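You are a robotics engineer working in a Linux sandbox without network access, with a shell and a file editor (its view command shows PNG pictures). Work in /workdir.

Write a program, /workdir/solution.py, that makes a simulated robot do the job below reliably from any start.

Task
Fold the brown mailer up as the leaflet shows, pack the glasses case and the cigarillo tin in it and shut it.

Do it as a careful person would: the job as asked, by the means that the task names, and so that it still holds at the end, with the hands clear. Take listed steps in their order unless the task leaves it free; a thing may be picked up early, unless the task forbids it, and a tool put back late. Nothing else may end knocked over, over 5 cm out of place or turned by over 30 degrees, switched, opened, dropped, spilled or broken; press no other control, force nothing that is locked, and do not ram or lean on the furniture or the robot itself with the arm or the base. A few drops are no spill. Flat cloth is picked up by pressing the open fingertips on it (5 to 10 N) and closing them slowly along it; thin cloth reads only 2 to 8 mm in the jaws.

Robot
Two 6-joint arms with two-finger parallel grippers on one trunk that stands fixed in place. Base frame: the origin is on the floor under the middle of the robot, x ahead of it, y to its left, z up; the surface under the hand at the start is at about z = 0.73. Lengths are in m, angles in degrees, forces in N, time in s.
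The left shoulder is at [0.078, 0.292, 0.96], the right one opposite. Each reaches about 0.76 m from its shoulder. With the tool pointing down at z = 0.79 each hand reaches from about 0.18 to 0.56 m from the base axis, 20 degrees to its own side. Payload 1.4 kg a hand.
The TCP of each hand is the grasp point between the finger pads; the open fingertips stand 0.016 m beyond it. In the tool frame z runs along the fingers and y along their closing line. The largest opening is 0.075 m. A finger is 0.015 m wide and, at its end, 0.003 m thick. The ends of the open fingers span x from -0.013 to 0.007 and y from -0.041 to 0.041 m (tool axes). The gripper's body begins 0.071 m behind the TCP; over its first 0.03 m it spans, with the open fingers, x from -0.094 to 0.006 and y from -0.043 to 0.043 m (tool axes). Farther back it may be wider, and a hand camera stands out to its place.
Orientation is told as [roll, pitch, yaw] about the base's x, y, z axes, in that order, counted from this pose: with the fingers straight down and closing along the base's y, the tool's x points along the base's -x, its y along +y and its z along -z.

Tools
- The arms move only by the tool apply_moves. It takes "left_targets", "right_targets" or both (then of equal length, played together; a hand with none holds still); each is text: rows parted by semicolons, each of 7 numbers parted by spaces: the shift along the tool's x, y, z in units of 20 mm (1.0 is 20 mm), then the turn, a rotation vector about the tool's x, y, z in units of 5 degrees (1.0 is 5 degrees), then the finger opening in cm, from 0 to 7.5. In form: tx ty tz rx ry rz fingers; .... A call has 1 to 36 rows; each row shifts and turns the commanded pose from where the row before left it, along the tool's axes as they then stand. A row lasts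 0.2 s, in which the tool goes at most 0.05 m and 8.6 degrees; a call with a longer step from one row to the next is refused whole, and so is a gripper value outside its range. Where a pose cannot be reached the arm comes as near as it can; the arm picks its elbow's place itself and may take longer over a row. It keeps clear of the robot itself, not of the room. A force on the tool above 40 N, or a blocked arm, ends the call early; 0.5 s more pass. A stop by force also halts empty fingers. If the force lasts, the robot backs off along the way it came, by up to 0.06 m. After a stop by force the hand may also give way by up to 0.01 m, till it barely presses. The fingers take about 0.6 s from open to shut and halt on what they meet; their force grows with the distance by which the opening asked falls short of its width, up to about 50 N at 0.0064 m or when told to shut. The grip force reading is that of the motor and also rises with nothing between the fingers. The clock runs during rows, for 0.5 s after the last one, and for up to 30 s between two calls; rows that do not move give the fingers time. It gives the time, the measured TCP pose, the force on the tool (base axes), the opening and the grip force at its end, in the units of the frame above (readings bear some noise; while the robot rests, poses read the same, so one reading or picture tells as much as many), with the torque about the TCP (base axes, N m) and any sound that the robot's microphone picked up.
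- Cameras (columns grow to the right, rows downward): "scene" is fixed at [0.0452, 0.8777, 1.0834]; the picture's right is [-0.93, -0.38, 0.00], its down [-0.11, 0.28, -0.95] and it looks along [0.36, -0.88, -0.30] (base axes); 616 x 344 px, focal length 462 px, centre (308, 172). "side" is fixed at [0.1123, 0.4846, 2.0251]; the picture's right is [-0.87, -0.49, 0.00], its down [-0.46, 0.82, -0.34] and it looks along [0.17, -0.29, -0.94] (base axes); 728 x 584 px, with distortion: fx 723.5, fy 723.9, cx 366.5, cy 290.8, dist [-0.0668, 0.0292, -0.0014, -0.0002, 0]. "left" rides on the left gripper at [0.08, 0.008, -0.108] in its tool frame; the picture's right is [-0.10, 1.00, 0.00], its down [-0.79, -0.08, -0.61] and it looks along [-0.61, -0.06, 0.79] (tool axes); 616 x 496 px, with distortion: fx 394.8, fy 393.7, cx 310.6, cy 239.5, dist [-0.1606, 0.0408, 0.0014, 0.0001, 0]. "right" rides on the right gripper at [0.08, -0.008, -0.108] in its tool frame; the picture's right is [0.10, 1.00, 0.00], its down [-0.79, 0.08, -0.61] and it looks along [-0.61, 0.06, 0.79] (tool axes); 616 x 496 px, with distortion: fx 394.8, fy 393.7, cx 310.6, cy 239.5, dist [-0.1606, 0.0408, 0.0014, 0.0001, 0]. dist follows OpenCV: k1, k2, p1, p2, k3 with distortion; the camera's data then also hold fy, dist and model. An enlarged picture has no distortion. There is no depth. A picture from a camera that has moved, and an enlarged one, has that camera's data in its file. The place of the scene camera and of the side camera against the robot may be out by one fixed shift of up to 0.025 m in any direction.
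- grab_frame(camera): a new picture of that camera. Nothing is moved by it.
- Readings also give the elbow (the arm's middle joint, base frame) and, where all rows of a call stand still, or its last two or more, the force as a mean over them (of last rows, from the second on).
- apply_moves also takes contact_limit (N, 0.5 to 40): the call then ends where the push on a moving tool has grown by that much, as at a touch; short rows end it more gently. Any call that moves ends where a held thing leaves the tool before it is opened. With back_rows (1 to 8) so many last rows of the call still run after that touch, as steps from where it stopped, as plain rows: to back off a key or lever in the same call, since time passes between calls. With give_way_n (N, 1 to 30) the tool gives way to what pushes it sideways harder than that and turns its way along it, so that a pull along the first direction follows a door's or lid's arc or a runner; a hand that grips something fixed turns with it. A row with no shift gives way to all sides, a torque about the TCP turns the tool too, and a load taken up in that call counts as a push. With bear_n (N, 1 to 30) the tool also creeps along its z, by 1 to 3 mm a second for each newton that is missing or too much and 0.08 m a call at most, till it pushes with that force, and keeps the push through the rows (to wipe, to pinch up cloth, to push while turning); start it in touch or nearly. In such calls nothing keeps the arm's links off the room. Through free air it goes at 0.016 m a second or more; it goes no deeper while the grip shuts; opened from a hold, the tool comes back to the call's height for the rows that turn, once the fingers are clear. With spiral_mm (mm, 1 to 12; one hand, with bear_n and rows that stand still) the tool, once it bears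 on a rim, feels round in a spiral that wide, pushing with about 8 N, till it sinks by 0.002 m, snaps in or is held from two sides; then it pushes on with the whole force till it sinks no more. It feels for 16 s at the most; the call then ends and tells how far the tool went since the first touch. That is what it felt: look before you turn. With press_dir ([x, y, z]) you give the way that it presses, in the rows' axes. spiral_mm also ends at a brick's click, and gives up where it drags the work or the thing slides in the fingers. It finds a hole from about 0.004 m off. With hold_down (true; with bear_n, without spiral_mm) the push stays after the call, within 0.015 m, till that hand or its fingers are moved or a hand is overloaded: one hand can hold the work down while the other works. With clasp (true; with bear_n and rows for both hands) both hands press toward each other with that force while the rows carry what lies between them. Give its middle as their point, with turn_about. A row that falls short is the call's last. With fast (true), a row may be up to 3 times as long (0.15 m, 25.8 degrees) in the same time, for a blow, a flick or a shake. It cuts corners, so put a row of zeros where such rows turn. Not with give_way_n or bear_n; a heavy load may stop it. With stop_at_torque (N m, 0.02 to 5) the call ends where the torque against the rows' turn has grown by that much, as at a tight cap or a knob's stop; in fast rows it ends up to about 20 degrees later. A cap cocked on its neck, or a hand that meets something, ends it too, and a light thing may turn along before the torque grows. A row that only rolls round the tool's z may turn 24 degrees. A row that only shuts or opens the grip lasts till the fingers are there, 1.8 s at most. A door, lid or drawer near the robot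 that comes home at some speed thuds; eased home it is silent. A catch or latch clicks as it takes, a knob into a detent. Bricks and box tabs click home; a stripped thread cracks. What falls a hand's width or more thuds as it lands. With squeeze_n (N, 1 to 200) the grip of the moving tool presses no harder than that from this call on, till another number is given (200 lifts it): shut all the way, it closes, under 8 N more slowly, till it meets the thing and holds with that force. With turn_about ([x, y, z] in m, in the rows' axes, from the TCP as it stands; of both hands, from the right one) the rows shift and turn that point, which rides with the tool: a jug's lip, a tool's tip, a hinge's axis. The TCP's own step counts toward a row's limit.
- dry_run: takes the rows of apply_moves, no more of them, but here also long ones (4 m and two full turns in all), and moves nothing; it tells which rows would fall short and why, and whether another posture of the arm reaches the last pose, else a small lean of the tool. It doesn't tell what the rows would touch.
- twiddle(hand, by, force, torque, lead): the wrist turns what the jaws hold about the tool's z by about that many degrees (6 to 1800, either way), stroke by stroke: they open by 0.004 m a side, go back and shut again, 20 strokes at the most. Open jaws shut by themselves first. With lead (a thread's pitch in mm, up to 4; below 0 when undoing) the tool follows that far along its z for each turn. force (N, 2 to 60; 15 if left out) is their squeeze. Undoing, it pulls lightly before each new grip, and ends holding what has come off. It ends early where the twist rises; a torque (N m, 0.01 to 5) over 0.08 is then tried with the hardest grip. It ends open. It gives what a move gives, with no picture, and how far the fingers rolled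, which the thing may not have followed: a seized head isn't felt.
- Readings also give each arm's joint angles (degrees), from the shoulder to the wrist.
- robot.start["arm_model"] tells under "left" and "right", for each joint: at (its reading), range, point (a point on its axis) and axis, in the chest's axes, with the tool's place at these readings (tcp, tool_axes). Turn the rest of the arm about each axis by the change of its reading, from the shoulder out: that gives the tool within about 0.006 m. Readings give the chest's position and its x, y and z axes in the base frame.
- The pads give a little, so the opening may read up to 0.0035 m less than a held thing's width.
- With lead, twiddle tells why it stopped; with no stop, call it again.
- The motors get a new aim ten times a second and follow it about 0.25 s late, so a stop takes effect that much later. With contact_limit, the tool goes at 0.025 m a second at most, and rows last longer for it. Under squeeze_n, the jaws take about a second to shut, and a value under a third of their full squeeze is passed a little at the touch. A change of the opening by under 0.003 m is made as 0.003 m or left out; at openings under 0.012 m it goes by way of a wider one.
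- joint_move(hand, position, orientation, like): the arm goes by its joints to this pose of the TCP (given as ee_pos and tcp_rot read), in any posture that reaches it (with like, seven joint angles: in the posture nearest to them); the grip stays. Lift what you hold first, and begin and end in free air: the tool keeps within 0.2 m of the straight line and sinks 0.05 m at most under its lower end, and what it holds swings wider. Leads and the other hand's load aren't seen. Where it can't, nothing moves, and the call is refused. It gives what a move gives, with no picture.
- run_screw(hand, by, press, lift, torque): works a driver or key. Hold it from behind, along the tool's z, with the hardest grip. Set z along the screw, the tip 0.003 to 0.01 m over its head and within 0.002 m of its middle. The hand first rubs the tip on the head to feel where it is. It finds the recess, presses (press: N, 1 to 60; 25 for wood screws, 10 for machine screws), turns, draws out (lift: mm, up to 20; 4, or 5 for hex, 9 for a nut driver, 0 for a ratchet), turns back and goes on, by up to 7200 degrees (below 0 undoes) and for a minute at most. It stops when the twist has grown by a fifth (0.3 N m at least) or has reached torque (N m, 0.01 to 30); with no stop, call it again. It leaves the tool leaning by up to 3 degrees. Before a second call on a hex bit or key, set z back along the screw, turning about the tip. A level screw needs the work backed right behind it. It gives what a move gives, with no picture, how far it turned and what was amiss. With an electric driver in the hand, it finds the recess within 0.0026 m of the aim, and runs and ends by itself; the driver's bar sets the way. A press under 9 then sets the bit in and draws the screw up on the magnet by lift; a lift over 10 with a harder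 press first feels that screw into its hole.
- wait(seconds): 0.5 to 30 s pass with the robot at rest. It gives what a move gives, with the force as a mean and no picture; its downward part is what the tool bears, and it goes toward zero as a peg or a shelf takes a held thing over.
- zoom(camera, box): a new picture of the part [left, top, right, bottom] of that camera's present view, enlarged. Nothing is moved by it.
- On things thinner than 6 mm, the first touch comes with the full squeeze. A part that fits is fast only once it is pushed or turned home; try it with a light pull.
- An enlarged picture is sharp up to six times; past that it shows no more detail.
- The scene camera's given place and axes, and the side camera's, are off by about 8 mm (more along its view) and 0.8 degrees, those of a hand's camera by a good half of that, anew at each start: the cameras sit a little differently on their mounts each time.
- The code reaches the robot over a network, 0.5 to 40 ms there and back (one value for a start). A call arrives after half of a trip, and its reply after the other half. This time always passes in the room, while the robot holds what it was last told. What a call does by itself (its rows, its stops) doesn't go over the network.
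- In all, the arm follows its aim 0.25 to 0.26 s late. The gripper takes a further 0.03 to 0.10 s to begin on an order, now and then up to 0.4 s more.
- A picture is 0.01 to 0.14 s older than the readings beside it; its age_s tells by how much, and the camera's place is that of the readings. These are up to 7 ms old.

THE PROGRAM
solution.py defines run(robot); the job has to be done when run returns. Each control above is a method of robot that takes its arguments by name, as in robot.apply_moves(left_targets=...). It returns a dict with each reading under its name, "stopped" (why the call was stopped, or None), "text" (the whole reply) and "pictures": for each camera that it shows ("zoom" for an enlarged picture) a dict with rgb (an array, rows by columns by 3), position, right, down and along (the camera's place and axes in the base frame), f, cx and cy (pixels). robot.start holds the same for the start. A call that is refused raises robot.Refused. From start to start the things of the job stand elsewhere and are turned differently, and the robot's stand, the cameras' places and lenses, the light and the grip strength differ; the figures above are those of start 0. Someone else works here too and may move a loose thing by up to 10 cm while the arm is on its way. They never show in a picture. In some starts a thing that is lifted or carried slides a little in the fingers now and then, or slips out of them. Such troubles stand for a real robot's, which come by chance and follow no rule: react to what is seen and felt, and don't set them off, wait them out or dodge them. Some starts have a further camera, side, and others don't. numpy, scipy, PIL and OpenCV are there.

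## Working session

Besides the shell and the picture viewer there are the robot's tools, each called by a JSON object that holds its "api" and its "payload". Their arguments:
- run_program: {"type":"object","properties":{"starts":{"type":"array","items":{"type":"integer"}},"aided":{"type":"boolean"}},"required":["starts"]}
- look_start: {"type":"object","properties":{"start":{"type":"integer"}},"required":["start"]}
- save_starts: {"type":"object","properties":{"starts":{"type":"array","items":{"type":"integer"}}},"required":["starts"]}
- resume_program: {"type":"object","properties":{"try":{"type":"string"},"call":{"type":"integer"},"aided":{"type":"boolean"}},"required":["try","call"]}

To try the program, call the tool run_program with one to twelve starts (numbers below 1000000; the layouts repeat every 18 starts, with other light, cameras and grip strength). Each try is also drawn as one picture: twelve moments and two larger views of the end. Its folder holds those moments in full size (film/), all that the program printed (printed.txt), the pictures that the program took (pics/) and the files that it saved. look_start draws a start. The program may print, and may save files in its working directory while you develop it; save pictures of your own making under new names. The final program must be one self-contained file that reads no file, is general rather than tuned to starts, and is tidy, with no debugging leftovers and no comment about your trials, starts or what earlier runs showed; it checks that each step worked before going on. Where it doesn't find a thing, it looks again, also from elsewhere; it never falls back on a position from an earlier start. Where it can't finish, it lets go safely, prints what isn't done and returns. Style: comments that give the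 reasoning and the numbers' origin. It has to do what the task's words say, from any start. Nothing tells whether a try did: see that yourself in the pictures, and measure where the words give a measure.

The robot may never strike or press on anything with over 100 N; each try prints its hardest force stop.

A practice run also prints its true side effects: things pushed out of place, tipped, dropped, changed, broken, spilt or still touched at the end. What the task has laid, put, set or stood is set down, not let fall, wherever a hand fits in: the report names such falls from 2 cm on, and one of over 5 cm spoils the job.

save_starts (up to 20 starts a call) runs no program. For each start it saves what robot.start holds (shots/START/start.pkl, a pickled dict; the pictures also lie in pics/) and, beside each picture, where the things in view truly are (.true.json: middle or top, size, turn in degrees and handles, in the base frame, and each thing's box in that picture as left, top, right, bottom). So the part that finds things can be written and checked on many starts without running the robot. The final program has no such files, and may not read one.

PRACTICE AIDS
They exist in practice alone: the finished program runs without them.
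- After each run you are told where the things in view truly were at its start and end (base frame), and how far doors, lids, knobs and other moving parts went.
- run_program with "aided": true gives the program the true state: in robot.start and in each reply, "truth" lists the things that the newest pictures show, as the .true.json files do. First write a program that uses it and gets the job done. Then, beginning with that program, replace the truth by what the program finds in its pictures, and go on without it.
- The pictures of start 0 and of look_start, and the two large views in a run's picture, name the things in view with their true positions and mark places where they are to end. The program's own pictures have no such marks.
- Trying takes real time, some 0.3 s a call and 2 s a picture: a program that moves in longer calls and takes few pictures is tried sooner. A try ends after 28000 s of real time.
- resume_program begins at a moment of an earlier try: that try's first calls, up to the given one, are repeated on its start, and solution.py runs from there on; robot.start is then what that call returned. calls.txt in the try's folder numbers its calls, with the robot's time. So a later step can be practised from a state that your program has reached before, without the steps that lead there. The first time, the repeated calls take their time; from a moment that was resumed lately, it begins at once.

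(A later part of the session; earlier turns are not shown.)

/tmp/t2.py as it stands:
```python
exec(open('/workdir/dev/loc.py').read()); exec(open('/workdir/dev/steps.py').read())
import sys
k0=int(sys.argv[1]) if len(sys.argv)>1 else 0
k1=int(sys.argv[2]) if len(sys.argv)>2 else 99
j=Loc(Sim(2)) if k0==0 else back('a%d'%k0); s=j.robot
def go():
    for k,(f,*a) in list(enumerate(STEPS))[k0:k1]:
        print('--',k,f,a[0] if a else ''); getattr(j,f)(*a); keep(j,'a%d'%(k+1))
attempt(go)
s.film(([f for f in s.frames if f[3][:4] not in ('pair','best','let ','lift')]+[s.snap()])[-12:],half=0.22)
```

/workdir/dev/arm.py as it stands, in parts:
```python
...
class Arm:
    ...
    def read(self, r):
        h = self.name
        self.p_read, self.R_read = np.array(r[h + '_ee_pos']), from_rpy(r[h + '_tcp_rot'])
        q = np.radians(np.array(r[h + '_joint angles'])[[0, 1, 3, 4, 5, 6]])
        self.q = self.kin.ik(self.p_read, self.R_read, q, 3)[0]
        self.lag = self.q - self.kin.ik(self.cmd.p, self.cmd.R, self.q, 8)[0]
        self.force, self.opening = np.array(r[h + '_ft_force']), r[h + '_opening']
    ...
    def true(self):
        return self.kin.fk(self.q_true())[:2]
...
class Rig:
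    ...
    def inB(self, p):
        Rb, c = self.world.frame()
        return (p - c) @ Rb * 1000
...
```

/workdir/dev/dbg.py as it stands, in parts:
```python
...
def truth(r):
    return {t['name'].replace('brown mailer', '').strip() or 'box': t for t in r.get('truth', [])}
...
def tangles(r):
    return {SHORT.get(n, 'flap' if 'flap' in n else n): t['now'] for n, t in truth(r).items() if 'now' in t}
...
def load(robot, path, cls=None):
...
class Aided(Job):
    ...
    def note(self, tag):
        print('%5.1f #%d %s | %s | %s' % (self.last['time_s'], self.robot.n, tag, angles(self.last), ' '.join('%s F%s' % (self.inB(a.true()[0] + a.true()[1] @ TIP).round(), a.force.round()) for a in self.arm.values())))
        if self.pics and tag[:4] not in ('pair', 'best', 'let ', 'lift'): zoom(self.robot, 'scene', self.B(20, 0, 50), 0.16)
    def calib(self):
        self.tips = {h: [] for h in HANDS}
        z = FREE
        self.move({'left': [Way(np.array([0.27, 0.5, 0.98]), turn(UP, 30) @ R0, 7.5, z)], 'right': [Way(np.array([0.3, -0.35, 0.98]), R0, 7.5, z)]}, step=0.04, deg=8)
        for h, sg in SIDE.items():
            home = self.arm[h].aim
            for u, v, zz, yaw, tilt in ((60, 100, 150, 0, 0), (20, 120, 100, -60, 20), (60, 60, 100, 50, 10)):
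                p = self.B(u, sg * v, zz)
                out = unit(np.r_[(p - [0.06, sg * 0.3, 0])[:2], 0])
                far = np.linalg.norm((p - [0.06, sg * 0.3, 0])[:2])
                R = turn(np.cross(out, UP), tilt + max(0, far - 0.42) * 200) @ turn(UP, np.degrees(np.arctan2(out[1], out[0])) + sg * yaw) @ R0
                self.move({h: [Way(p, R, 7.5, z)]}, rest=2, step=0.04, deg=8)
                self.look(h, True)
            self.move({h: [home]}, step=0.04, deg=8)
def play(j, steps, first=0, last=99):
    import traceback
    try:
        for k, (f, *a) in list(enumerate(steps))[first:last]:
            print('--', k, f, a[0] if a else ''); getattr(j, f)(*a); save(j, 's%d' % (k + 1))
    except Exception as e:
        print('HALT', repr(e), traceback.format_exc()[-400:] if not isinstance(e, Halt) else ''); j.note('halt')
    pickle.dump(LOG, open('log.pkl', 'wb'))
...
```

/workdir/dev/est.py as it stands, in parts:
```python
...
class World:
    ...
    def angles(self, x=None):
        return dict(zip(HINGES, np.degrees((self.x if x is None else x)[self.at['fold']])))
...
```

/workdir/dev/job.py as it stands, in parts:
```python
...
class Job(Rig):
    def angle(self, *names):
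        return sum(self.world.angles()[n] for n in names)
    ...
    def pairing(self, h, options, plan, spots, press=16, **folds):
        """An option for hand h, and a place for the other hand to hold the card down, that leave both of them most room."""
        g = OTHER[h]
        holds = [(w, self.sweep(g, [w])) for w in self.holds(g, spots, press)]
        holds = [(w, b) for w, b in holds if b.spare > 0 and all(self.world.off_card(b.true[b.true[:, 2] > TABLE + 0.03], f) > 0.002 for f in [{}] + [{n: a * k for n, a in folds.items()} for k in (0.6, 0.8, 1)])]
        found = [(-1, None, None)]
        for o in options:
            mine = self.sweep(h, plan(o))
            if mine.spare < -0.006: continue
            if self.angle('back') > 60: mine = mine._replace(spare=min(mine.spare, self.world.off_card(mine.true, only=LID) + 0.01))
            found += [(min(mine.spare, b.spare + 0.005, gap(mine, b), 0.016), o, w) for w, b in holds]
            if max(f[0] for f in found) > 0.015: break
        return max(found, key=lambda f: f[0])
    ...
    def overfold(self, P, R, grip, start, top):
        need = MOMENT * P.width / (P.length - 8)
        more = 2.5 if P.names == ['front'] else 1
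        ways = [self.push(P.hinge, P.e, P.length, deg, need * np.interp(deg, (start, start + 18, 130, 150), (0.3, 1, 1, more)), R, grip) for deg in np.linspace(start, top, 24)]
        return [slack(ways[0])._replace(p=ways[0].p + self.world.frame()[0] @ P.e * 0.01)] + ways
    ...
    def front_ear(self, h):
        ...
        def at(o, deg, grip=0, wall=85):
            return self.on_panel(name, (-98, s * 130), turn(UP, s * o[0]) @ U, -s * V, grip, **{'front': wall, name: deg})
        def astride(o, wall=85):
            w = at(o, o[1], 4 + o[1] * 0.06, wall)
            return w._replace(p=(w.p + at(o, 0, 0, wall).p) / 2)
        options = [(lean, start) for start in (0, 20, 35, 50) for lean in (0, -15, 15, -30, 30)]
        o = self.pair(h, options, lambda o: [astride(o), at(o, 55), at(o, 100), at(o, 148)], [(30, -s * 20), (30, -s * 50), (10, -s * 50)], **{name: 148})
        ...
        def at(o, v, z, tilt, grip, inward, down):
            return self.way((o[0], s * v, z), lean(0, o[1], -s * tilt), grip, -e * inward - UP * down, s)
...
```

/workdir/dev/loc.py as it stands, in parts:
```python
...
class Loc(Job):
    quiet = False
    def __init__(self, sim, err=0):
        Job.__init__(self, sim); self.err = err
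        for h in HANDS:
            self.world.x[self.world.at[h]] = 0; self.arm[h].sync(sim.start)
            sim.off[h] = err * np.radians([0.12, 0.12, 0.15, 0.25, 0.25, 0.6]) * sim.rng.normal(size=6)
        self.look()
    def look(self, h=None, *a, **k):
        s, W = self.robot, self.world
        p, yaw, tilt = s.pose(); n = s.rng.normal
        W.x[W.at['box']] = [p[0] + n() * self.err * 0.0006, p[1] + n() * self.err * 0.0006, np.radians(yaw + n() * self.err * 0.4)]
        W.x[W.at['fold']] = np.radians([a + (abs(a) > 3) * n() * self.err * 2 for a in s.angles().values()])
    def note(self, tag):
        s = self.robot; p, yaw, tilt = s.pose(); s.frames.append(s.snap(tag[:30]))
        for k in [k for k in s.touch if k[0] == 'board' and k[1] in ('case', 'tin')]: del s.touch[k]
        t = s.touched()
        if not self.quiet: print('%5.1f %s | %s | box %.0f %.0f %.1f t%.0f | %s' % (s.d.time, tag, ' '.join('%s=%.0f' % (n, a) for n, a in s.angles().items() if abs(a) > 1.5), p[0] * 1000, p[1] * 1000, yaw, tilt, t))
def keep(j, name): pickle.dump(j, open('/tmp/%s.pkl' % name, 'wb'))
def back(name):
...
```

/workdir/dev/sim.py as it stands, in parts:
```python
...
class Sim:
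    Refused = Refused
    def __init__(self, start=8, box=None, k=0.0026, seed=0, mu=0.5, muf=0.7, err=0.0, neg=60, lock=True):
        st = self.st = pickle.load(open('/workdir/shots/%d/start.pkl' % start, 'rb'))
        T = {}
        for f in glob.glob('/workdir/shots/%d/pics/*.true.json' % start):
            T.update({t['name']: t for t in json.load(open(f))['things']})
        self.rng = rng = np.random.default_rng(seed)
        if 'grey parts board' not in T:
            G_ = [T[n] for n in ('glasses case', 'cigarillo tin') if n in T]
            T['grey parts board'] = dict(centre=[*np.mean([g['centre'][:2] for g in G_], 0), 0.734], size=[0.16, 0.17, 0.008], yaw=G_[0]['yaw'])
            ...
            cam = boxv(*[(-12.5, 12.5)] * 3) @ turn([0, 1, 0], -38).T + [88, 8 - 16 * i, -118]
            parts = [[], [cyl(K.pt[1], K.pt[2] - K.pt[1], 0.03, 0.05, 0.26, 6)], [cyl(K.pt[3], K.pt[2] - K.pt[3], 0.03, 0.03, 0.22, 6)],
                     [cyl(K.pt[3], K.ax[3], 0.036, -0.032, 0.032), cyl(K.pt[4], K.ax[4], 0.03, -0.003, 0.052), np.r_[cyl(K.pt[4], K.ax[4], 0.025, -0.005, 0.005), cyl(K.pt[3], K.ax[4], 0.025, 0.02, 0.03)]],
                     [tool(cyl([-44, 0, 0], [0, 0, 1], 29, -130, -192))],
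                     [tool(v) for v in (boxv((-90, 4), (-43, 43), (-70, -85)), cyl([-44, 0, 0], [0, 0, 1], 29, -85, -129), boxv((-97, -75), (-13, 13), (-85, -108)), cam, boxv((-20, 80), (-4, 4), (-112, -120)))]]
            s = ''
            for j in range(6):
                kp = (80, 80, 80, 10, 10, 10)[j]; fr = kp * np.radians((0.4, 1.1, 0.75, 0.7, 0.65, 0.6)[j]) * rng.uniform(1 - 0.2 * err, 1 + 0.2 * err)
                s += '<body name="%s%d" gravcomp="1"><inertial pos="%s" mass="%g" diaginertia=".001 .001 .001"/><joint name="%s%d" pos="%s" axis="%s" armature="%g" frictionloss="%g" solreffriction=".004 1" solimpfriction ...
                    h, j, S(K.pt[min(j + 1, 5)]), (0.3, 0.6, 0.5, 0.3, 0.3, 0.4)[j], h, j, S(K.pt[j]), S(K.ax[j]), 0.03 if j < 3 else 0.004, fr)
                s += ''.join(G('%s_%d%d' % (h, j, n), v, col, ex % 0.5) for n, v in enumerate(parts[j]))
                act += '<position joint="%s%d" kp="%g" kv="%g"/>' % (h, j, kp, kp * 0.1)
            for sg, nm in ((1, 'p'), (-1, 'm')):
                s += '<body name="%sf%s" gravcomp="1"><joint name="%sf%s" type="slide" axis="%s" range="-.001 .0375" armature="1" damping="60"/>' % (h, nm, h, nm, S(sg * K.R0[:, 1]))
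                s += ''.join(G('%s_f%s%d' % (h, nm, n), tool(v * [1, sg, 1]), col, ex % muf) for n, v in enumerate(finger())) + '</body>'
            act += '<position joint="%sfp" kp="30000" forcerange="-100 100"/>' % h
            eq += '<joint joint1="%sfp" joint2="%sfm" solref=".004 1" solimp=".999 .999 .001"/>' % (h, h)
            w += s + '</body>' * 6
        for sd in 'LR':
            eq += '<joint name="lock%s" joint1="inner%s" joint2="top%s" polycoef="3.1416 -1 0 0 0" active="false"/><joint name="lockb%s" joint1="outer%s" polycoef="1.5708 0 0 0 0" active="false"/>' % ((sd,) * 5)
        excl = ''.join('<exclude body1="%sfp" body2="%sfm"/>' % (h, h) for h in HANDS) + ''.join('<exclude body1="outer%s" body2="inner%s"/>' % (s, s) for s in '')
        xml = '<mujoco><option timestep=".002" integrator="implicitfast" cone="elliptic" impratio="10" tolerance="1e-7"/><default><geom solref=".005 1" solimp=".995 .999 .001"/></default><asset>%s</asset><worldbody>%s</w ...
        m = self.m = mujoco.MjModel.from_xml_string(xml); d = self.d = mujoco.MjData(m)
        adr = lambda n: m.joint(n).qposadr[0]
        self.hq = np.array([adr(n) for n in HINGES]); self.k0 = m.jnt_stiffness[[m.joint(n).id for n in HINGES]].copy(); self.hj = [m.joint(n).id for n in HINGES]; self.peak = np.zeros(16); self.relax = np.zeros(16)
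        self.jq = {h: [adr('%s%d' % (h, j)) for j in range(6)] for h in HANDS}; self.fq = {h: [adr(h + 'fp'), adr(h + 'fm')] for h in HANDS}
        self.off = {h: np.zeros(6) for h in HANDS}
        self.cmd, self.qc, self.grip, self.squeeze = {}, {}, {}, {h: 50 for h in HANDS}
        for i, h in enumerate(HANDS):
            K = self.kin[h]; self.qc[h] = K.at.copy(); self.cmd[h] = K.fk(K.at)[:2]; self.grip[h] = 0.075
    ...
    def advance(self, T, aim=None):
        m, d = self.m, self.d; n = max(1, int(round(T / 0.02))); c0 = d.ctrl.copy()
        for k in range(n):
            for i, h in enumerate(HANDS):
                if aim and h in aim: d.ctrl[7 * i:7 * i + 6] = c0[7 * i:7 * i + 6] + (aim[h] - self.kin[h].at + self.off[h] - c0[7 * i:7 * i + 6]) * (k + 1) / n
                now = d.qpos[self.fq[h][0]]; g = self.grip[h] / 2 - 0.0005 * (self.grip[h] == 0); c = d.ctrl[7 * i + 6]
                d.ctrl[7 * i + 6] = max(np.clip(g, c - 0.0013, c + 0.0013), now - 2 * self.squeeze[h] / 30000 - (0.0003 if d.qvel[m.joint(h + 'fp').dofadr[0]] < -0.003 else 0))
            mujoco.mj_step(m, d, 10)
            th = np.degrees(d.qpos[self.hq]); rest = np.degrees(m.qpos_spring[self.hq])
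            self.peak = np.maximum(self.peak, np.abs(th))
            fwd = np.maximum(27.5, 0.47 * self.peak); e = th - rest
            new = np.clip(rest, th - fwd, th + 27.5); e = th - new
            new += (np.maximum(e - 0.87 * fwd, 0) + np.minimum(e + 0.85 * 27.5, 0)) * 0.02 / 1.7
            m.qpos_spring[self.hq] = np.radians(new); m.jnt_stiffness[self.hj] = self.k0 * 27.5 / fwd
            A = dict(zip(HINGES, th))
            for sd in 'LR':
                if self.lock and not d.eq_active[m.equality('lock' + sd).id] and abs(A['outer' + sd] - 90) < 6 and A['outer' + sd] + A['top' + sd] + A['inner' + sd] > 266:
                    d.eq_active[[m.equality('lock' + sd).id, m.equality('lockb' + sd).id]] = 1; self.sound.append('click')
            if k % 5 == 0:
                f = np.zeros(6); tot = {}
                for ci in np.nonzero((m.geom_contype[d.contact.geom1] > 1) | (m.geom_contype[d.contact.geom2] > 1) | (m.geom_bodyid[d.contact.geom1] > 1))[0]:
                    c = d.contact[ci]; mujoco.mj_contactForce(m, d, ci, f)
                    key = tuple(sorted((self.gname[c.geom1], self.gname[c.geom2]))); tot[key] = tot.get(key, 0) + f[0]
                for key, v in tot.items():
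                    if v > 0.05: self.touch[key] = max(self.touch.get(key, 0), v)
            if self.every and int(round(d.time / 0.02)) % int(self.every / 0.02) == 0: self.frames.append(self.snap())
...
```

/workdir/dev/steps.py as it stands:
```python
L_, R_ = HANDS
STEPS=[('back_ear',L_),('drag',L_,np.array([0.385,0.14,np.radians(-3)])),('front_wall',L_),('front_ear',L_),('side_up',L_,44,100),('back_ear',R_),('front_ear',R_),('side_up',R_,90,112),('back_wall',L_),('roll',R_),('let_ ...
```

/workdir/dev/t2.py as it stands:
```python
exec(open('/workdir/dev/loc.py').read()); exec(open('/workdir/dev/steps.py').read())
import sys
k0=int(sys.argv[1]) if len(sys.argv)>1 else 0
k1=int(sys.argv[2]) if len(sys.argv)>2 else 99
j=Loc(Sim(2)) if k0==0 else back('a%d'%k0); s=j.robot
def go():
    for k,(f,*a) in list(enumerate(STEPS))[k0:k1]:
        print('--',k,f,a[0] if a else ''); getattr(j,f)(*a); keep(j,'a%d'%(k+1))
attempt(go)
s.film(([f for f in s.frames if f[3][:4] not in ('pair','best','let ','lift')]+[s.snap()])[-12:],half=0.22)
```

```bash
cd /workdir/dev && sed -i 's/for f in \[{}\] + \[{n: a \* k for n, a in folds.items()} for k in (0.6, 0.8, 1)\])\]/for f in [{}] + [{n: a * k for n, a in folds.items()} for k in np.linspace(0.12, 1, 8) if folds])]/' job.py && time python3 t2.py 2 2>&1 | cut -c1-260
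```

```text
-- 2 front_wall left
 44.6 pair 0.016 (45, 24, 7, 7.5) hold [ 32. -15.   4.] [20. -9. -3.] | bearL=88 | box 385 141 -3.0 t0 | 
 60.3 lifted | front=43 bearL=88 | box 386 141 -3.2 t0 | base/Rfm0:24.6 Lfp0/table:5.0 front/Lfp0:11.3
 62.0 let go | front=16 bearL=88 | box 386 141 -3.2 t0 | base/Rfm0:41.9 front/Lfp0:7.3
 73.7 over | front=149 fearL=-33 bearL=88 fearR=-33 | box 399 140 -5.6 t0 | base/Rfm0:50.6 front/Lfp0:12.4 fearR/outerR:4.6 fearL/outerL:4.2
 76.6 rest | front=87 fearL=-8 bearL=88 fearR=-8 | box 401 140 -5.8 t0 | base/Rfm0:26.7 front/Lfp0:10.4
-- 3 front_ear left
 76.6 best 0.016 (15, 0) | front=87 fearL=-8 bearL=88 fearR=-8 | box 401 140 -5.8 t0 | 
 79.2 astride | front=87 fearL=-8 bearL=88 fearR=-8 | box 401 140 -5.8 t0 | base/Rfm0:19.7
 87.0 over | front=90 fearL=148 bearL=88 fearR=-8 | box 401 140 -5.8 t0 | base/Rfm0:26.7 fearL/Lfp0:14.8 fearL/Lfp1:11.9 fearL/Lfm0:14.4 fearL/Lfm1:11.4
 91.6 rest | front=87 fearL=86 bearL=88 fearR=-8 | box 401 140 -5.8 t0 | base/Rfm0:26.3 fearL/Lfp0:16.4 fearL/Lfp1:8.9 fearL/Lfm0:13.2 fearL/Lfm1:11.1
-- 4 side_up left
 91.6 pair 0.016 (-5, 0, 15) hold [ 14. -30.   4.] [20. -9. -3.] | front=87 fearL=86 bearL=88 fearR=-8 | box 401 140 -5.8 t0 | 
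107.0 lifted | front=87 fearL=86 bearL=88 topL=7 innerL=5 fearR=-8 | box 401 140 -5.7 t0 | base/Rfm0:22.6 Lfp0/table:9.4 innerL/Lfp0:6.2
109.1 let go | front=87 fearL=86 bearL=88 topL=7 innerL=5 fearR=-8 | box 401 140 -5.7 t0 | base/Rfm0:18.3
119.6 over | front=87 fearL=86 bearL=88 outerL=45 topL=68 innerL=29 fearR=-8 | box 401 139 -5.7 t0 | base/Rfm0:27.6 innerL/Lfm0:0.1 innerL/Lfp0:3.4
122.7 rest | front=87 fearL=86 bearL=88 outerL=22 topL=39 innerL=6 fearR=-8 | box 401 139 -5.7 t0 | base/Rfm0:26.6 innerL/Lfp0:2.4
-- 5 back_ear right
122.7 pair 0.016 (88, 12, 25, 3) hold [34. 20.  4.] [-20.  -9.   3.] | front=87 fearL=86 bearL=88 outerL=22 topL=39 innerL=6 fearR=-8 | box 401 139 -5.7 t0 | 
138.9 lifted | front=87 fearL=86 bearL=88 outerL=22 topL=39 innerL=6 fearR=-8 bearR=40 | box 401 139 -5.7 t0 | base/Rfm0:19.9 base/Lfp0:21.2 Rfm0/table:6.9 bearR/Rfm0:5.1
140.4 let go | front=87 fearL=86 bearL=88 outerL=22 topL=39 innerL=6 fearR=-8 bearR=14 | box 401 139 -5.7 t0 | base/Lfp0:17.7 bearR/Rfm0:3.8
150.3 over | front=87 fearL=86 bearL=88 outerL=22 topL=39 innerL=6 fearR=-8 bearR=153 | box 401 139 -5.6 t0 | base/Lfp0:27.0 bearR/Rfm0:2.6
152.6 rest | front=87 fearL=86 bearL=88 outerL=22 topL=39 innerL=6 fearR=-8 bearR=89 | box 401 139 -5.6 t0 | base/Lfp0:28.1 bearR/Rfm0:1.7
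-- 6 front_ear right
152.6 pair 0.016 (15, 50) hold [34. 50.  4.] [-20.  -9.   3.] | front=87 fearL=86 bearL=88 outerL=22 topL=39 innerL=6 fearR=-8 bearR=89 | box 401 139 -5.6 t0 | 
160.7 astride | front=87 fearL=86 bearL=88 outerL=22 topL=39 innerL=6 fearR=-8 bearR=89 | box 401 139 -5.5 t0 | base/Lfp0:18.5
167.9 over | front=91 fearL=86 bearL=88 outerL=22 topL=39 innerL=6 fearR=149 bearR=89 | box 399 141 -6.5 t0 | base/Lfp0:24.3 fearR/Rfm0:21.4 fearR/Rfp0:24.5
172.5 rest | front=87 fearL=86 bearL=88 outerL=22 topL=39 innerL=6 fearR=84 bearR=89 | box 399 140 -6.3 t0 | base/Lfp0:22.0 fearR/Rfp0:22.1 fearR/Rfm0:22.4
-- 7 side_up right
172.5 pair 0.016 (-5, 0, 15) hold [14. 30.  4.] [-20.  -9.   3.] | front=87 fearL=86 bearL=88 outerL=22 topL=39 innerL=6 fearR=84 bearR=89 | box 399 140 -6.3 t0 | 
187.9 lifted | front=87 fearL=86 bearL=88 outerL=22 topL=39 innerL=6 fearR=84 bearR=89 topR=30 innerR=35 | box 398 140 -6.0 t0 | base/Lfp0:27.3 Rfm0/table:11.0 innerR/Rfm0:7.7
190.0 let go | front=87 fearL=86 bearL=88 outerL=22 topL=39 innerL=6 fearR=84 bearR=89 topR=4 innerR=8 | box 398 140 -5.9 t0 | base/Lfp0:26.7 innerR/Rfm0:4.6
202.9 over | front=87 fearL=86 bearL=88 outerL=22 topL=39 innerL=6 fearR=84 bearR=89 topR=8 innerR=9 | box 397 141 -5.7 t0 | base/Lfp0:27.6 innerR/Rfm0:4.0
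206.6 rest | front=87 fearL=86 bearL=88 outerL=22 topL=39 innerL=6 fearR=84 bearR=89 topR=8 innerR=9 | box 396 141 -5.5 t0 | base/Lfp0:27.6
-- 8 back_wall left
206.6 pair 0.016 -4 hold [-7. -9.  5.] [ 19. -30.  19.] | front=87 fearL=86 bearL=88 outerL=22 topL=39 innerL=6 fearR=84 bearR=89 topR=8 innerR=9 | box 396 141 -5.5 t0 | 
214.6 astride | front=87 fearL=86 bearL=88 outerL=22 topL=39 innerL=6 fearR=84 bearR=89 topR=8 innerR=9 | box 396 141 -5.4 t0 | base/Lfp0:28.1 base/Rfm0:26.1
218.8 up | front=87 back=50 fearL=86 bearL=90 outerL=22 topL=39 innerL=6 fearR=84 bearR=89 topR=8 innerR=9 | box 393 144 -3.2 t0 | base/Rfm0:25.3 bearL/Lfp0:20.0 bearL/Lfp1:20.3 bearL/Lfm0:16.9 bearL/Lfm1:20.5
220.5 rest | front=87 back=21 lid=-2 fearL=86 bearL=88 outerL=22 topL=39 innerL=6 fearR=84 bearR=89 topR=8 innerR=9 | box 392 140 -2.3 t0 | base/Rfm0:43.8 bearL/Lfp0:18.5 bearL/Lfp1:19.0 bearL/Lfm0:14.0 bearL/Lfm1:21.1
220.5 best 0.018 -12 | front=87 back=21 lid=-2 fearL=86 bearL=88 outerL=22 topL=39 innerL=6 fearR=84 bearR=89 topR=8 innerR=9 | box 392 140 -2.3 t0 | 
222.2 astride | front=87 back=21 lid=-2 fearL=86 bearL=88 outerL=22 topL=39 innerL=6 fearR=84 bearR=89 topR=8 innerR=9 | box 390 135 -0.8 t0 | base/Rfm0:46.2
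227.8 up | front=87 back=78 fearL=86 bearL=87 outerL=22 topL=39 innerL=6 fearR=84 bearR=89 topR=8 innerR=9 | box 388 138 1.3 t0 | base/Rfm0:36.4 bearL/Lfp0:17.0 bearL/Lfm0:24.9 bearL/Lfp1:19.8 bearL/Lfm1:16.5
230.1 rest | front=87 back=40 fearL=86 bearL=88 outerL=22 topL=39 innerL=6 fearR=84 bearR=89 topR=8 innerR=9 | box 387 136 2.1 t0 | base/Rfm0:38.8 bearL/Lfp0:15.8 bearL/Lfp1:19.8 bearL/Lfm0:20.4 bearL/Lfm1:16.0
230.1 best 0.027 -12 | front=87 back=40 fearL=86 bearL=88 outerL=22 topL=39 innerL=6 fearR=84 bearR=89 topR=8 innerR=9 | box 387 136 2.1 t0 | 
231.6 astride | front=87 back=40 fearL=86 bearL=88 outerL=22 topL=39 innerL=6 fearR=84 bearR=89 topR=8 innerR=9 | box 387 133 2.9 t0 | base/Rfm0:45.3
235.8 up | front=87 back=92 lid=-4 fearL=86 bearL=88 outerL=22 topL=39 innerL=6 fearR=84 bearR=89 topR=8 innerR=9 | box 385 135 5.0 t0 | base/Rfm0:45.5 bearL/Lfp0:17.3 bearL/Lfp1:19.5 bearL/Lfm0:24.7 bearL/Lfm1:18.6 bearL/outerL:2.2 lid/Rfm3:1.8
239.6 held | front=87 back=87 fearL=86 bearL=85 outerL=22 topL=39 innerL=6 fearR=84 bearR=89 topR=8 innerR=9 | box 382 135 7.7 t0 | base/Rfm0:30.2 lid/Rfm3:1.3 bearL/Lfp0:17.7 bearL/Lfp1:21.3 bearL/Lfm0:25.5 bearL/Lfm1:16.8
-- 9 roll right
239.6 best 0.051 (15, 40) | front=87 back=87 fearL=86 bearL=85 outerL=22 topL=39 innerL=6 fearR=84 bearR=89 topR=8 innerR=9 | box 382 135 7.7 t0 | 
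247.6 swung | front=85 back=87 fearL=86 bearL=82 outerL=22 topL=39 innerL=6 fearR=91 bearR=94 topR=8 innerR=9 | box 382 130 10.6 t0 | bearL/Lfp0:18.1 bearL/Lfp1:21.8 bearL/Lfm0:26.3 bearL/Lfm1:17.8 innerR/Rfm0:23.3 case/Rfm3:23.8 Lfp3/wingL:0.1 fearR/Rfm0:0.6 
249.3 down | front=86 back=87 fearL=86 bearL=82 outerL=22 topL=39 innerL=6 fearR=100 bearR=101 topR=8 innerR=9 | box 382 130 10.6 t0 | Lfp3/wingL:0.2 bearL/Lfp0:15.2 bearL/Lfp1:19.6 bearL/Lfm0:26.5 bearL/Lfm1:15.1 bearR/Rfm0:0.4 fearR/Rfm0:0.7
251.0 down | front=87 back=87 fearL=86 bearL=82 outerL=22 topL=39 innerL=6 fearR=95 bearR=89 topR=8 innerR=9 | box 382 131 10.2 t0 | fearR/Rfm0:0.5 Lfp3/wingL:0.2 bearL/Lfp0:18.3 bearL/Lfp1:19.2 bearL/Lfm0:26.4 bearL/Lfm1:13.3 bearR/Rfm0:2.4 fearR/Rfm1:1.2 fea
252.7 down | front=87 back=87 fearL=86 bearL=82 outerL=22 topL=39 innerL=6 fearR=85 bearR=89 topR=8 innerR=9 | box 381 131 10.4 t0 | fearR/Rfm2:2.5 Lfp3/wingL:0.2 bearL/Lfp0:16.1 bearL/Lfp1:18.5 bearL/Lfm0:25.8 bearL/Lfm1:12.3 bearR/Rfm1:3.5 fearR/Rfm3:2.9 fea
254.9 pinched 0.0030 | front=88 back=87 fearL=86 bearL=85 outerL=22 topL=39 innerL=6 fearR=90 bearR=90 topR=8 innerR=9 | box 380 136 8.7 t0 | Lfp3/wingL:0.2 bearL/Lfp0:19.6 bearL/Lfp1:20.9 bearL/Lfm0:27.4 bearL/Lfm1:12.5 fearR/Rfm2:7.9 fearR/Rfp1:11.3 fearR/Rf
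256.6 pressed 0.0125  | front=91 back=87 fearL=86 bearL=84 outerL=21 topL=39 innerL=6 fearR=90 bearR=89 topR=8 innerR=9 | box 380 136 8.8 t0 | fearR/Rfp1:1.1 fearR/Rfm3:2.0 Lfp3/wingL:0.1 bearL/Lfp0:18.5 bearL/Lfp1:18.5 bearL/Lfm0:24.8 bearL/Lfm1:14.2 bearR/Rf
258.1 pressed 0.0125  | front=91 back=87 fearL=86 bearL=84 outerL=20 topL=39 innerL=6 fearR=90 bearR=89 topR=8 innerR=9 | box 380 136 8.9 t0 | fearL/outerL:5.8 fearR/R50:16.9 Lfp3/wingL:0.1 bearL/Lfp0:15.3 bearL/Lfp1:19.7 bearL/Lfm0:26.3 bearL/Lfm1:14.4
259.6 pressed 0.0125  | front=91 back=87 fearL=86 bearL=84 outerL=19 topL=39 innerL=6 fearR=89 bearR=89 topR=8 innerR=9 | box 380 136 9.1 t0 | fearL/outerL:10.9 fearR/R50:25.8 Lfp3/wingL:0.1 bearL/Lfp0:15.7 bearL/Lfp1:19.7 bearL/Lfm0:25.3 bearL/Lfm1:13.0
260.9 pinched  | front=92 back=87 fearL=87 bearL=84 outerL=20 topL=39 innerL=6 fearR=90 bearR=90 topR=8 innerR=9 | box 380 136 9.0 t0 | fearL/outerL:9.8 fearR/R50:24.2 Lfp3/wingL:0.1 bearL/Lfp0:14.8 bearL/Lfp1:19.9 bearL/Lfm0:24.6 bearL/Lfm1:8.7 bearR/Rfp0:20.
264.9 free | front=87 back=87 fearL=86 bearL=84 outerL=22 topL=39 innerL=6 fearR=84 bearR=89 topR=8 innerR=9 | box 379 135 9.0 t0 | fearL/outerL:6.7 fearR/R50:19.2 fearR/Rfp1:6.0 fearR/Rfp2:6.8 fearR/Rfm2:5.5 fearR/Rfm3:13.6 Lfp3/wingL:0.1 bearL/Lfp0:17.9 bear
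-- 10 let_go left
267.9 free | front=87 back=48 fearL=86 bearL=88 outerL=22 topL=39 innerL=6 fearR=84 bearR=89 topR=8 innerR=9 | box 383 134 7.2 t0 | Lfp3/wingL:0.2 bearL/Lfp0:16.4 bearL/Lfp1:19.8 bearL/Lfm0:22.5 bearL/Lfm1:16.3 front/Rfp1:0.2
-- 11 raise_side left
267.9 pair 0.016 (0, 30, 40) hold [ -8. -27.   5.] [  2. -22.  58.] | front=87 back=48 fearL=86 bearL=88 outerL=22 topL=39 innerL=6 fearR=84 bearR=89 topR=8 innerR=9 | box 383 134 7.2 t0 | 
278.9 under | front=87 back=48 fearL=86 bearL=88 outerL=16 topL=47 innerL=14 fearR=84 bearR=89 topR=8 innerR=9 | box 383 134 7.2 t0 | base/Rfm0:23.3 innerL/L50:3.6 base/Rfp0:1.4 Lfm0/topL:3.9
283.4 over | front=87 back=48 fearL=90 bearL=94 outerL=90 topL=36 innerL=6 fearR=84 bearR=89 topR=8 innerR=9 | box 383 134 7.4 t0 | base/Rfp0:1.5 base/Rfm0:23.8 Lfm0/topL:7.0 innerL/L50:3.8 Lfm0/outerL:4.4 fearL/outerL:1.0 bearL/innerL:2.0
285.1 rest | front=87 back=48 fearL=86 bearL=88 outerL=51 topL=39 innerL=7 fearR=84 bearR=89 topR=8 innerR=9 | box 383 134 7.4 t0 | base/Rfm0:23.3 fearL/outerL:0.8 bearL/innerL:2.0 Lfm0/outerL:3.9 base/Rfp0:1.6
-- 12 roll left
285.1 pair 0.006 (15, 40) hold [ -8. -47.   5.] [  2. -22.  58.] | front=87 back=48 fearL=86 bearL=88 outerL=51 topL=39 innerL=7 fearR=84 bearR=89 topR=8 innerR=9 | box 383 134 7.4 t0 | 
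297.4 swung | front=87 back=49 fearL=90 bearL=99 outerL=90 topL=50 innerL=18 fearR=84 bearR=89 topR=8 innerR=9 | box 382 133 7.7 t0 | base/Rfm0:31.5 base/Rfp0:1.2 innerL/Lfm0:2.7 fearL/outerL:2.8 bearL/innerL:7.4 Lfp0/outerL:4.2
299.1 down | front=81 back=51 fearL=136 bearL=104 outerL=94 topL=25 innerL=67 fearR=84 bearR=89 topR=8 innerR=9 | box 384 132 7.0 t0 | base/Rfm0:29.5 fearL/outerL:30.1 bearL/innerL:126.0 Lfp0/outerL:18.7 innerL/Lfm0:21.5 base/Rfp0:0.7
300.8 down | front=57 back=56 fearL=140 bearL=123 outerL=108 topL=17 innerL=74 fearR=84 bearR=89 topR=8 innerR=9 | box 385 133 6.4 t0 | base/Rfm0:24.0 fearL/outerL:42.5 bearL/innerL:190.8 Lfp0/outerL:42.3 innerL/Lfm0:54.5 front/outerL:33.7 bearL/outerL:248.5 b
302.5 down | front=53 back=57 fearL=131 bearL=127 outerL=108 topL=35 innerL=50 fearR=84 bearR=89 topR=8 innerR=9 | box 396 133 -0.0 t0 | base/Rfm0:23.0 front/outerL:6.7 fearL/outerL:41.3 back/outerL:10.5 bearL/outerL:263.2 bearL/innerL:165.0 Lfp0/outerL:48.9 i
304.7 pinched 0.0000 | front=62 back=51 fearL=105 bearL=112 outerL=96 topL=47 innerL=36 fearR=84 bearR=89 topR=8 innerR=9 | box 404 136 -4.6 t0 | base/Rfm0:38.8 fearL/outerL:23.8 fearL/innerL:4.3 bearL/outerL:126.8 bearL/innerL:30.9 Lfp0/outerL:15.2 Lfp0/topL:
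306.4 pressed 0.0126  | front=56 back=55 fearL=126 bearL=127 outerL=105 topL=51 innerL=29 fearR=84 bearR=89 topR=8 innerR=9 | box 407 137 -6.1 t0 | base/Rfp0:9.5 base/Rfm0:19.7 fearL/outerL:36.0 fearL/topL:1.7 bearL/innerL:8.8 innerL/Lfm0:25.9 Lfm0/topL:10.2 b
307.9 pressed 0.0127  | front=56 back=55 fearL=127 bearL=128 outerL=106 topL=52 innerL=27 fearR=84 bearR=89 topR=8 innerR=9 | box 407 137 -6.3 t0 | base/Rfp0:6.3 base/Rfm0:17.5 fearL/outerL:40.0 fearL/innerL:2.7 bearL/outerL:33.6 bearL/innerL:7.3 Lfm0/topL:7.3
309.4 pressed 0.0127  | front=57 back=55 fearL=129 bearL=129 outerL=106 topL=54 innerL=25 fearR=84 bearR=89 topR=8 innerR=9 | box 408 137 -6.5 t0 | base/Rfp0:8.4 base/Rfm0:18.0 fearL/outerL:47.5 fearL/innerL:3.8 bearL/outerL:38.5 bearL/innerL:6.5 Lfm0/topL:7.7
310.7 pinched  | front=56 back=55 fearL=129 bearL=129 outerL=106 topL=53 innerL=26 fearR=84 bearR=89 topR=8 innerR=9 | box 408 137 -6.6 t0 | base/Rfp0:8.2 base/Rfm0:17.8 fearL/outerL:39.1 fearL/innerL:2.8 bearL/outerL:30.6 bearL/innerL:6.2 Lfm0/topL:19.9 inner
314.7 free | front=77 back=49 fearL=87 bearL=98 outerL=81 topL=42 innerL=52 fearR=84 bearR=89 topR=8 innerR=9 | box 407 138 -6.2 t0 | base/Rfp0:7.9 base/Rfm0:19.4 fearL/outerL:59.4 fearL/innerL:3.1 bearL/outerL:32.5 bearL/innerL:14.0 Lfp0/topL:25.7 Lfm0/topL:1
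real	0m55.240s
user	0m54.619s
sys	0m0.190s
```

```bash
cd /workdir/dev && python3 - <<'E'
s=open('sim.py').read()
s=s.replace("k=0.0026,","k=0.00126/0.262,")
s=s.replace("fwd = np.maximum(27.5, 0.47 * self.peak); e = th - rest","fwd = np.maximum(15, 7 + 0.44 * self.peak); e = th - rest")
s=s.replace("new = np.clip(rest, th - fwd, th + 27.5); e = th - new","rev = np.minimum(fwd, 27.5); new = np.clip(rest, th - fwd, th + rev); e = th - new")
s=s.replace("np.minimum(e + 0.85 * 27.5, 0)) * 0.02 / 1.7","np.minimum(e + 0.6 * rev, 0)) * 0.02 / 1.7")
s=s.replace("self.k0 * 27.5 / fwd","self.k0 * 15 / fwd")
s=s.replace('solreffriction=".004 1"','solreffriction=".008 1"').replace('<geom solref=".005 1"','<geom solref=".008 1"')
open('sim.py','w').write(s)
s=open('loc.py').read()
s=s.replace("if not self.quiet: print(","if not self.quiet and (self.loud or tag[:4] in ('pair','best','over','rest','held','free','pinc','done')): print(").replace("    quiet = False\n","    quiet = False; loud = False\n")
s=s.replace("' '.join('%s=%.0f' % (n, a) for n, a in s.angles().items() if abs(a) > 1.5)","self.changes()").replace("def keep(","def _ch(self):\n    old = getattr(self, 'shown', {}); new = {n: a for n, a in self.robot.angles().items() if abs(a - old.get(n, 0)) > 1.5}; self.shown = {**old, **new}\n    return ' '.join('%s=%.0f' % x for x in new.items())\nLoc.changes = _ch\ndef keep(")
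open('loc.py','w').write(s)
s=open('dbg.py').read()
s=s.replace("self.robot.n, tag, angles(self.last), ' '.join('%s F%s' % (self.inB(a.true()[0]","self.robot.n, tag, self.changes(), ' '.join('%s F%s' % (self.inB(a.true()[0]")
s=s.replace("    def calib(self):","""    def changes(self):
        old = getattr(self, 'shown', {}); new = {n: a for n, a in tangles(self.last).items() if abs(a - old.get(n, 0)) > 0.9}; self.shown = {**old, **new}
        b = truth(self.last).get('box')
        return ' '.join('%s=%.0f' % x for x in new.items()) + (' box %.0f %.0f %.0f t%.0f' % (b['centre'][0] * 1000, b['centre'][1] * 1000, b['yaw'] + 90, b['tilt']) if b else '')
    def calib(self):""")
open('dbg.py','w').write(s)
E
cat > e22.py <<'E'
def run(robot):
    j = load(robot, '/workdir/runs/030_start2/s2.pkl')
    play(j, STEPS, 2, 13)
E
./mk.sh base.py vis.py body.py est.py arm.py job.py dbg.py steps.py e22.py; time python3 t2.py 0 2>&1 | cut -c1-170
```

```text
-- 0 back_ear left
  0.1 pair 0.016 (88, 0, 10, 3) hold [ 34. -20.   4.] [20. -9. -3.] |  | box 346 140 -16.0 t0 | 
 28.5 over | bearL=154 | box 346 140 -16.2 t0 | base/Rfm0:17.7 bearL/Lfm0:0.5 bearL/Lfp0:2.2
 30.8 rest | bearL=87 | box 347 140 -16.2 t0 | base/Rfm0:26.6 bearL/Lfp0:1.6
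-- 1 drag left
 35.8 best 0.064 0 |  | box 347 140 -16.2 t0 | base/Rfm0:23.6
 46.4 free |  | box 386 141 -3.0 t0 | bearL/Lfp0:23.5 bearL/Lfp1:16.7 bearL/Lfm0:20.2 bearL/Lfm1:15.8
-- 2 front_wall left
 46.4 pair 0.016 (45, 24, 7, 7.5) hold [ 32. -15.   4.] [20. -9. -3.] |  | box 386 141 -3.0 t0 | 
 75.5 over | front=157 fearL=-45 fearR=-45 | box 404 140 -6.1 t0 | base/Rfm0:41.1 front/Lfp0:14.4 fearL/outerL:6.2 fearR/outerR:6.5 front/Rfm1:5.7
 78.4 rest | front=89 fearL=-27 fearR=-27 | box 405 139 -6.2 t0 | base/Rfm0:37.8 front/Lfp0:7.9 front/Rfm1:1.9
-- 3 front_ear left
 78.4 pair 0.016 (0, 0) hold [ 34. -51.   4.] [ 38. -20. -15.] |  | box 405 139 -6.2 t0 | 
 94.3 over | fearL=147 | box 406 140 -6.8 t0 | base/Rfm0:22.5 fearL/Lfp0:15.5 fearL/Lfp1:29.1 fearL/Lfm0:18.5 fearL/Lfm1:13.2
 98.9 rest | fearL=83 | box 406 140 -6.8 t0 | base/Rfm0:17.9 fearL/Lfp0:13.7 fearL/Lfp1:10.2 fearL/Lfm0:14.8 fearL/Lfm1:10.0
-- 4 side_up left
 98.9 pair 0.016 (-5, 0, 15) hold [ 14. -30.   4.] [20. -9. -3.] |  | box 406 140 -6.8 t0 | 
126.5 over | topL=16 innerL=9 | box 406 140 -6.7 t0 | base/Rfm0:28.8 innerL/Lfm0:0.2 innerL/Lfp0:2.5
129.6 rest |  | box 406 140 -6.7 t0 | base/Rfm0:17.7
-- 5 back_ear right
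129.6 pair 0.016 (88, 12, 25, 3) hold [34. 20.  4.] [-20.  -9.   3.] |  | box 406 140 -6.7 t0 | 
157.2 over | bearR=154 | box 407 141 -6.6 t0 | base/Lfp0:19.3 Rfm0/table:2.1 bearR/Rfm0:2.3
159.5 rest | bearR=87 | box 406 141 -6.6 t0 | base/Lfp0:17.6 bearR/Rfm0:1.8
-- 6 front_ear right
159.5 pair 0.016 (15, 50) hold [34. 50.  4.] [-20.  -9.   3.] |  | box 406 141 -6.6 t0 | 
175.0 over |  | box 406 140 -6.6 t0 | base/Lfp0:17.6
179.6 rest |  | box 406 140 -6.6 t0 | base/Lfp0:17.6
-- 7 side_up right
179.6 pair 0.016 (-5, 0, 15) hold [14. 30.  4.] [-20.  -9.   3.] |  | box 406 140 -6.6 t0 | 
208.6 over | outerR=42 topR=47 innerR=12 | box 407 142 -6.4 t0 | base/Lfp0:33.2 innerR/Rfp0:0.2 innerR/Rfm0:4.1 fearR/outerR:37.4
212.3 rest |  | box 407 142 -6.4 t0 | base/Lfp0:21.5 fearR/outerR:0.1
-- 8 back_wall left
212.3 pair 0.016 -4 hold [ -6. -11.   5.] [ 22. -23.  -9.] |  | box 407 142 -6.4 t0 | 
226.6 rest | back=20 | box 405 143 -5.1 t0 | base/Rfm0:33.8 fearR/outerR:0.2 bearL/Lfp0:15.8 bearL/Lfp1:18.3 bearL/Lfm0:14.4 bearL/Lfm1:19.2
226.6 best 0.036 -4 |  | box 405 143 -5.1 t0 | 
234.0 rest | back=31 | box 403 144 -4.3 t0 | base/Rfm0:25.1 fearR/outerR:0.2 bearL/Lfp0:14.8 bearL/Lfp1:19.7 bearL/Lfm0:17.0 bearL/Lfm1:19.8
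234.0 best 0.036 -4 |  | box 403 144 -4.3 t0 | 
241.4 rest | back=37 | box 403 144 -4.0 t0 | base/Rfm0:25.0 fearR/outerR:0.2 bearL/Lfp0:18.6 bearL/Lfp1:16.7 bearL/Lfm0:19.2 bearL/Lfm1:16.1
241.4 best 0.028 -12 |  | box 403 144 -4.0 t0 | 
252.5 held | back=89 bearL=89 | box 402 146 -3.1 t0 | base/Rfm0:20.8 fearR/outerR:0.2 bearL/Lfp0:14.7 bearL/Lfp1:16.0 bearL/Lfm0:19.3 bearL/Lfm1:18.5 bearR/outerR:0.1
-- 9 roll right
252.5 best 0.045 (15, 40) |  | box 402 146 -3.1 t0 | 
267.0 pinched 0.0089 | front=76 fearR=-35 bearR=90 outerR=90 topR=107 innerR=73 | box 400 151 -1.5 t1 | fearR/outerR:75.2 bearL/Lfp0:17.5 bearL/Lfp1:27.9 bearL/Lfm0:18.5 
273.0 pinched  | front=78 fearR=-32 | box 399 151 -2.1 t0 | fearR/outerR:121.3 bearL/Lfp0:16.5 bearL/Lfp1:19.8 bearL/Lfm0:17.6 bearL/Lfm1:19.1 bearR/outerR:0.6 bearR/topR
277.0 free | front=73 topR=100 innerR=69 | box 398 151 -2.2 t1 | fearR/outerR:117.4 bearL/Lfp0:18.4 bearL/Lfp1:19.9 bearL/Lfm0:19.9 bearL/Lfm1:18.9 bearR/outerR:1.0 bearR
-- 10 let_go left
280.0 free | back=85 bearL=87 topR=97 innerR=71 | box 397 150 -6.3 t1 | fearR/outerR:29.8 bearL/Lfp0:16.5 bearL/Lfp1:17.0 bearL/Lfm0:19.4 bearL/Lfm1:15.2 bearR/outerR:1.8
-- 11 raise_side left
280.0 pair 0.016 (0, 30, 40) hold [ -8. -27.   5.] [  2. -22.  58.] |  | box 397 150 -6.3 t1 | 
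295.8 over | front=76 topR=93 innerR=74 | box 386 152 -11.1 t1 | base/Rfp0:7.3 base/Rfm0:13.2 fearR/outerR:52.6 bearR/outerR:2.9 bearR/topR:5.2 bearR/innerR:4.7 Lfp0/topL
298.1 rest |  | box 386 152 -11.1 t1 | base/Rfp0:6.1 base/Rfm0:12.0 fearR/outerR:45.9 bearR/outerR:2.7 bearR/topR:5.7 bearR/innerR:4.4
-- 12 roll left
298.1 pair 0.016 (15, 40) hold [ -8. -47.   5.] [  2. -22.  58.] |  | box 386 152 -11.1 t1 | 
317.5 pinched 0.0029 | front=73 bearL=94 fearR=-18 | box 378 160 -15.5 t0 | base/Rfp0:4.0 base/Rfm0:15.2 fearR/outerR:67.5 bearL/Lfp0:17.1 bearR/outerR:2.5 bearR/topR:6.8
323.5 pinched  | back=83 fearL=87 topR=92 innerR=75 | box 378 160 -15.3 t0 | base/Rfp0:6.5 base/Rfm0:17.5 fearL/Lfp3:27.6 fearR/outerR:84.1 bearL/Lfp1:20.9 bearR/outerR:3
327.5 free | fearL=83 bearL=87 | box 378 160 -15.3 t0 | base/Rfp0:7.9 base/Rfm0:18.0 fearL/Lfp3:14.8 fearR/outerR:128.5 bearL/Lfp0:12.7 bearL/Lfp1:17.2 bearL/Lfp2:5.2 bea
real	0m59.865s
user	0m59.439s
sys	0m0.178s
```

```bash
cd /workdir/dev && python3 - <<'E'
s=open('job.py').read()
s=s.replace("more = 2.5 if P.names == ['front'] else 1","more = 1.9 if P.names == ['front'] else 1")
s=s.replace('''            w = at(o, o[1], 4 + o[1] * 0.06, wall)
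            return w._replace(p=(w.p + at(o, 0, 0, wall).p) / 2)
        options = [(lean, start) for start in (0, 20, 35, 50) for lean in (0, -15, 15, -30, 30)]''','''            w = at(o, o[1], min(7.5, 4 + (o[1] - ear) * 0.06), wall)
            return w._replace(p=(w.p + at(o, ear, 0, wall).p) / 2)
        ear = self.angle(name)
        options = [(lean, ear + ahead) for ahead in (0, 20, 35, 50, 58) for lean in (0, -15, 15, -30, 30)]''')
open('job.py','w').write(s)
E
./mk.sh base.py vis.py body.py est.py arm.py job.py dbg.py steps.py e22.py; sed -i 's/play(j, STEPS, 2, 13)/play(j, STEPS, 2, 10)/' e22.py; ./mk.sh base.py vis.py body.py est.py arm.py job.py dbg.py steps.py e22.py
```

```text
(no output)
```

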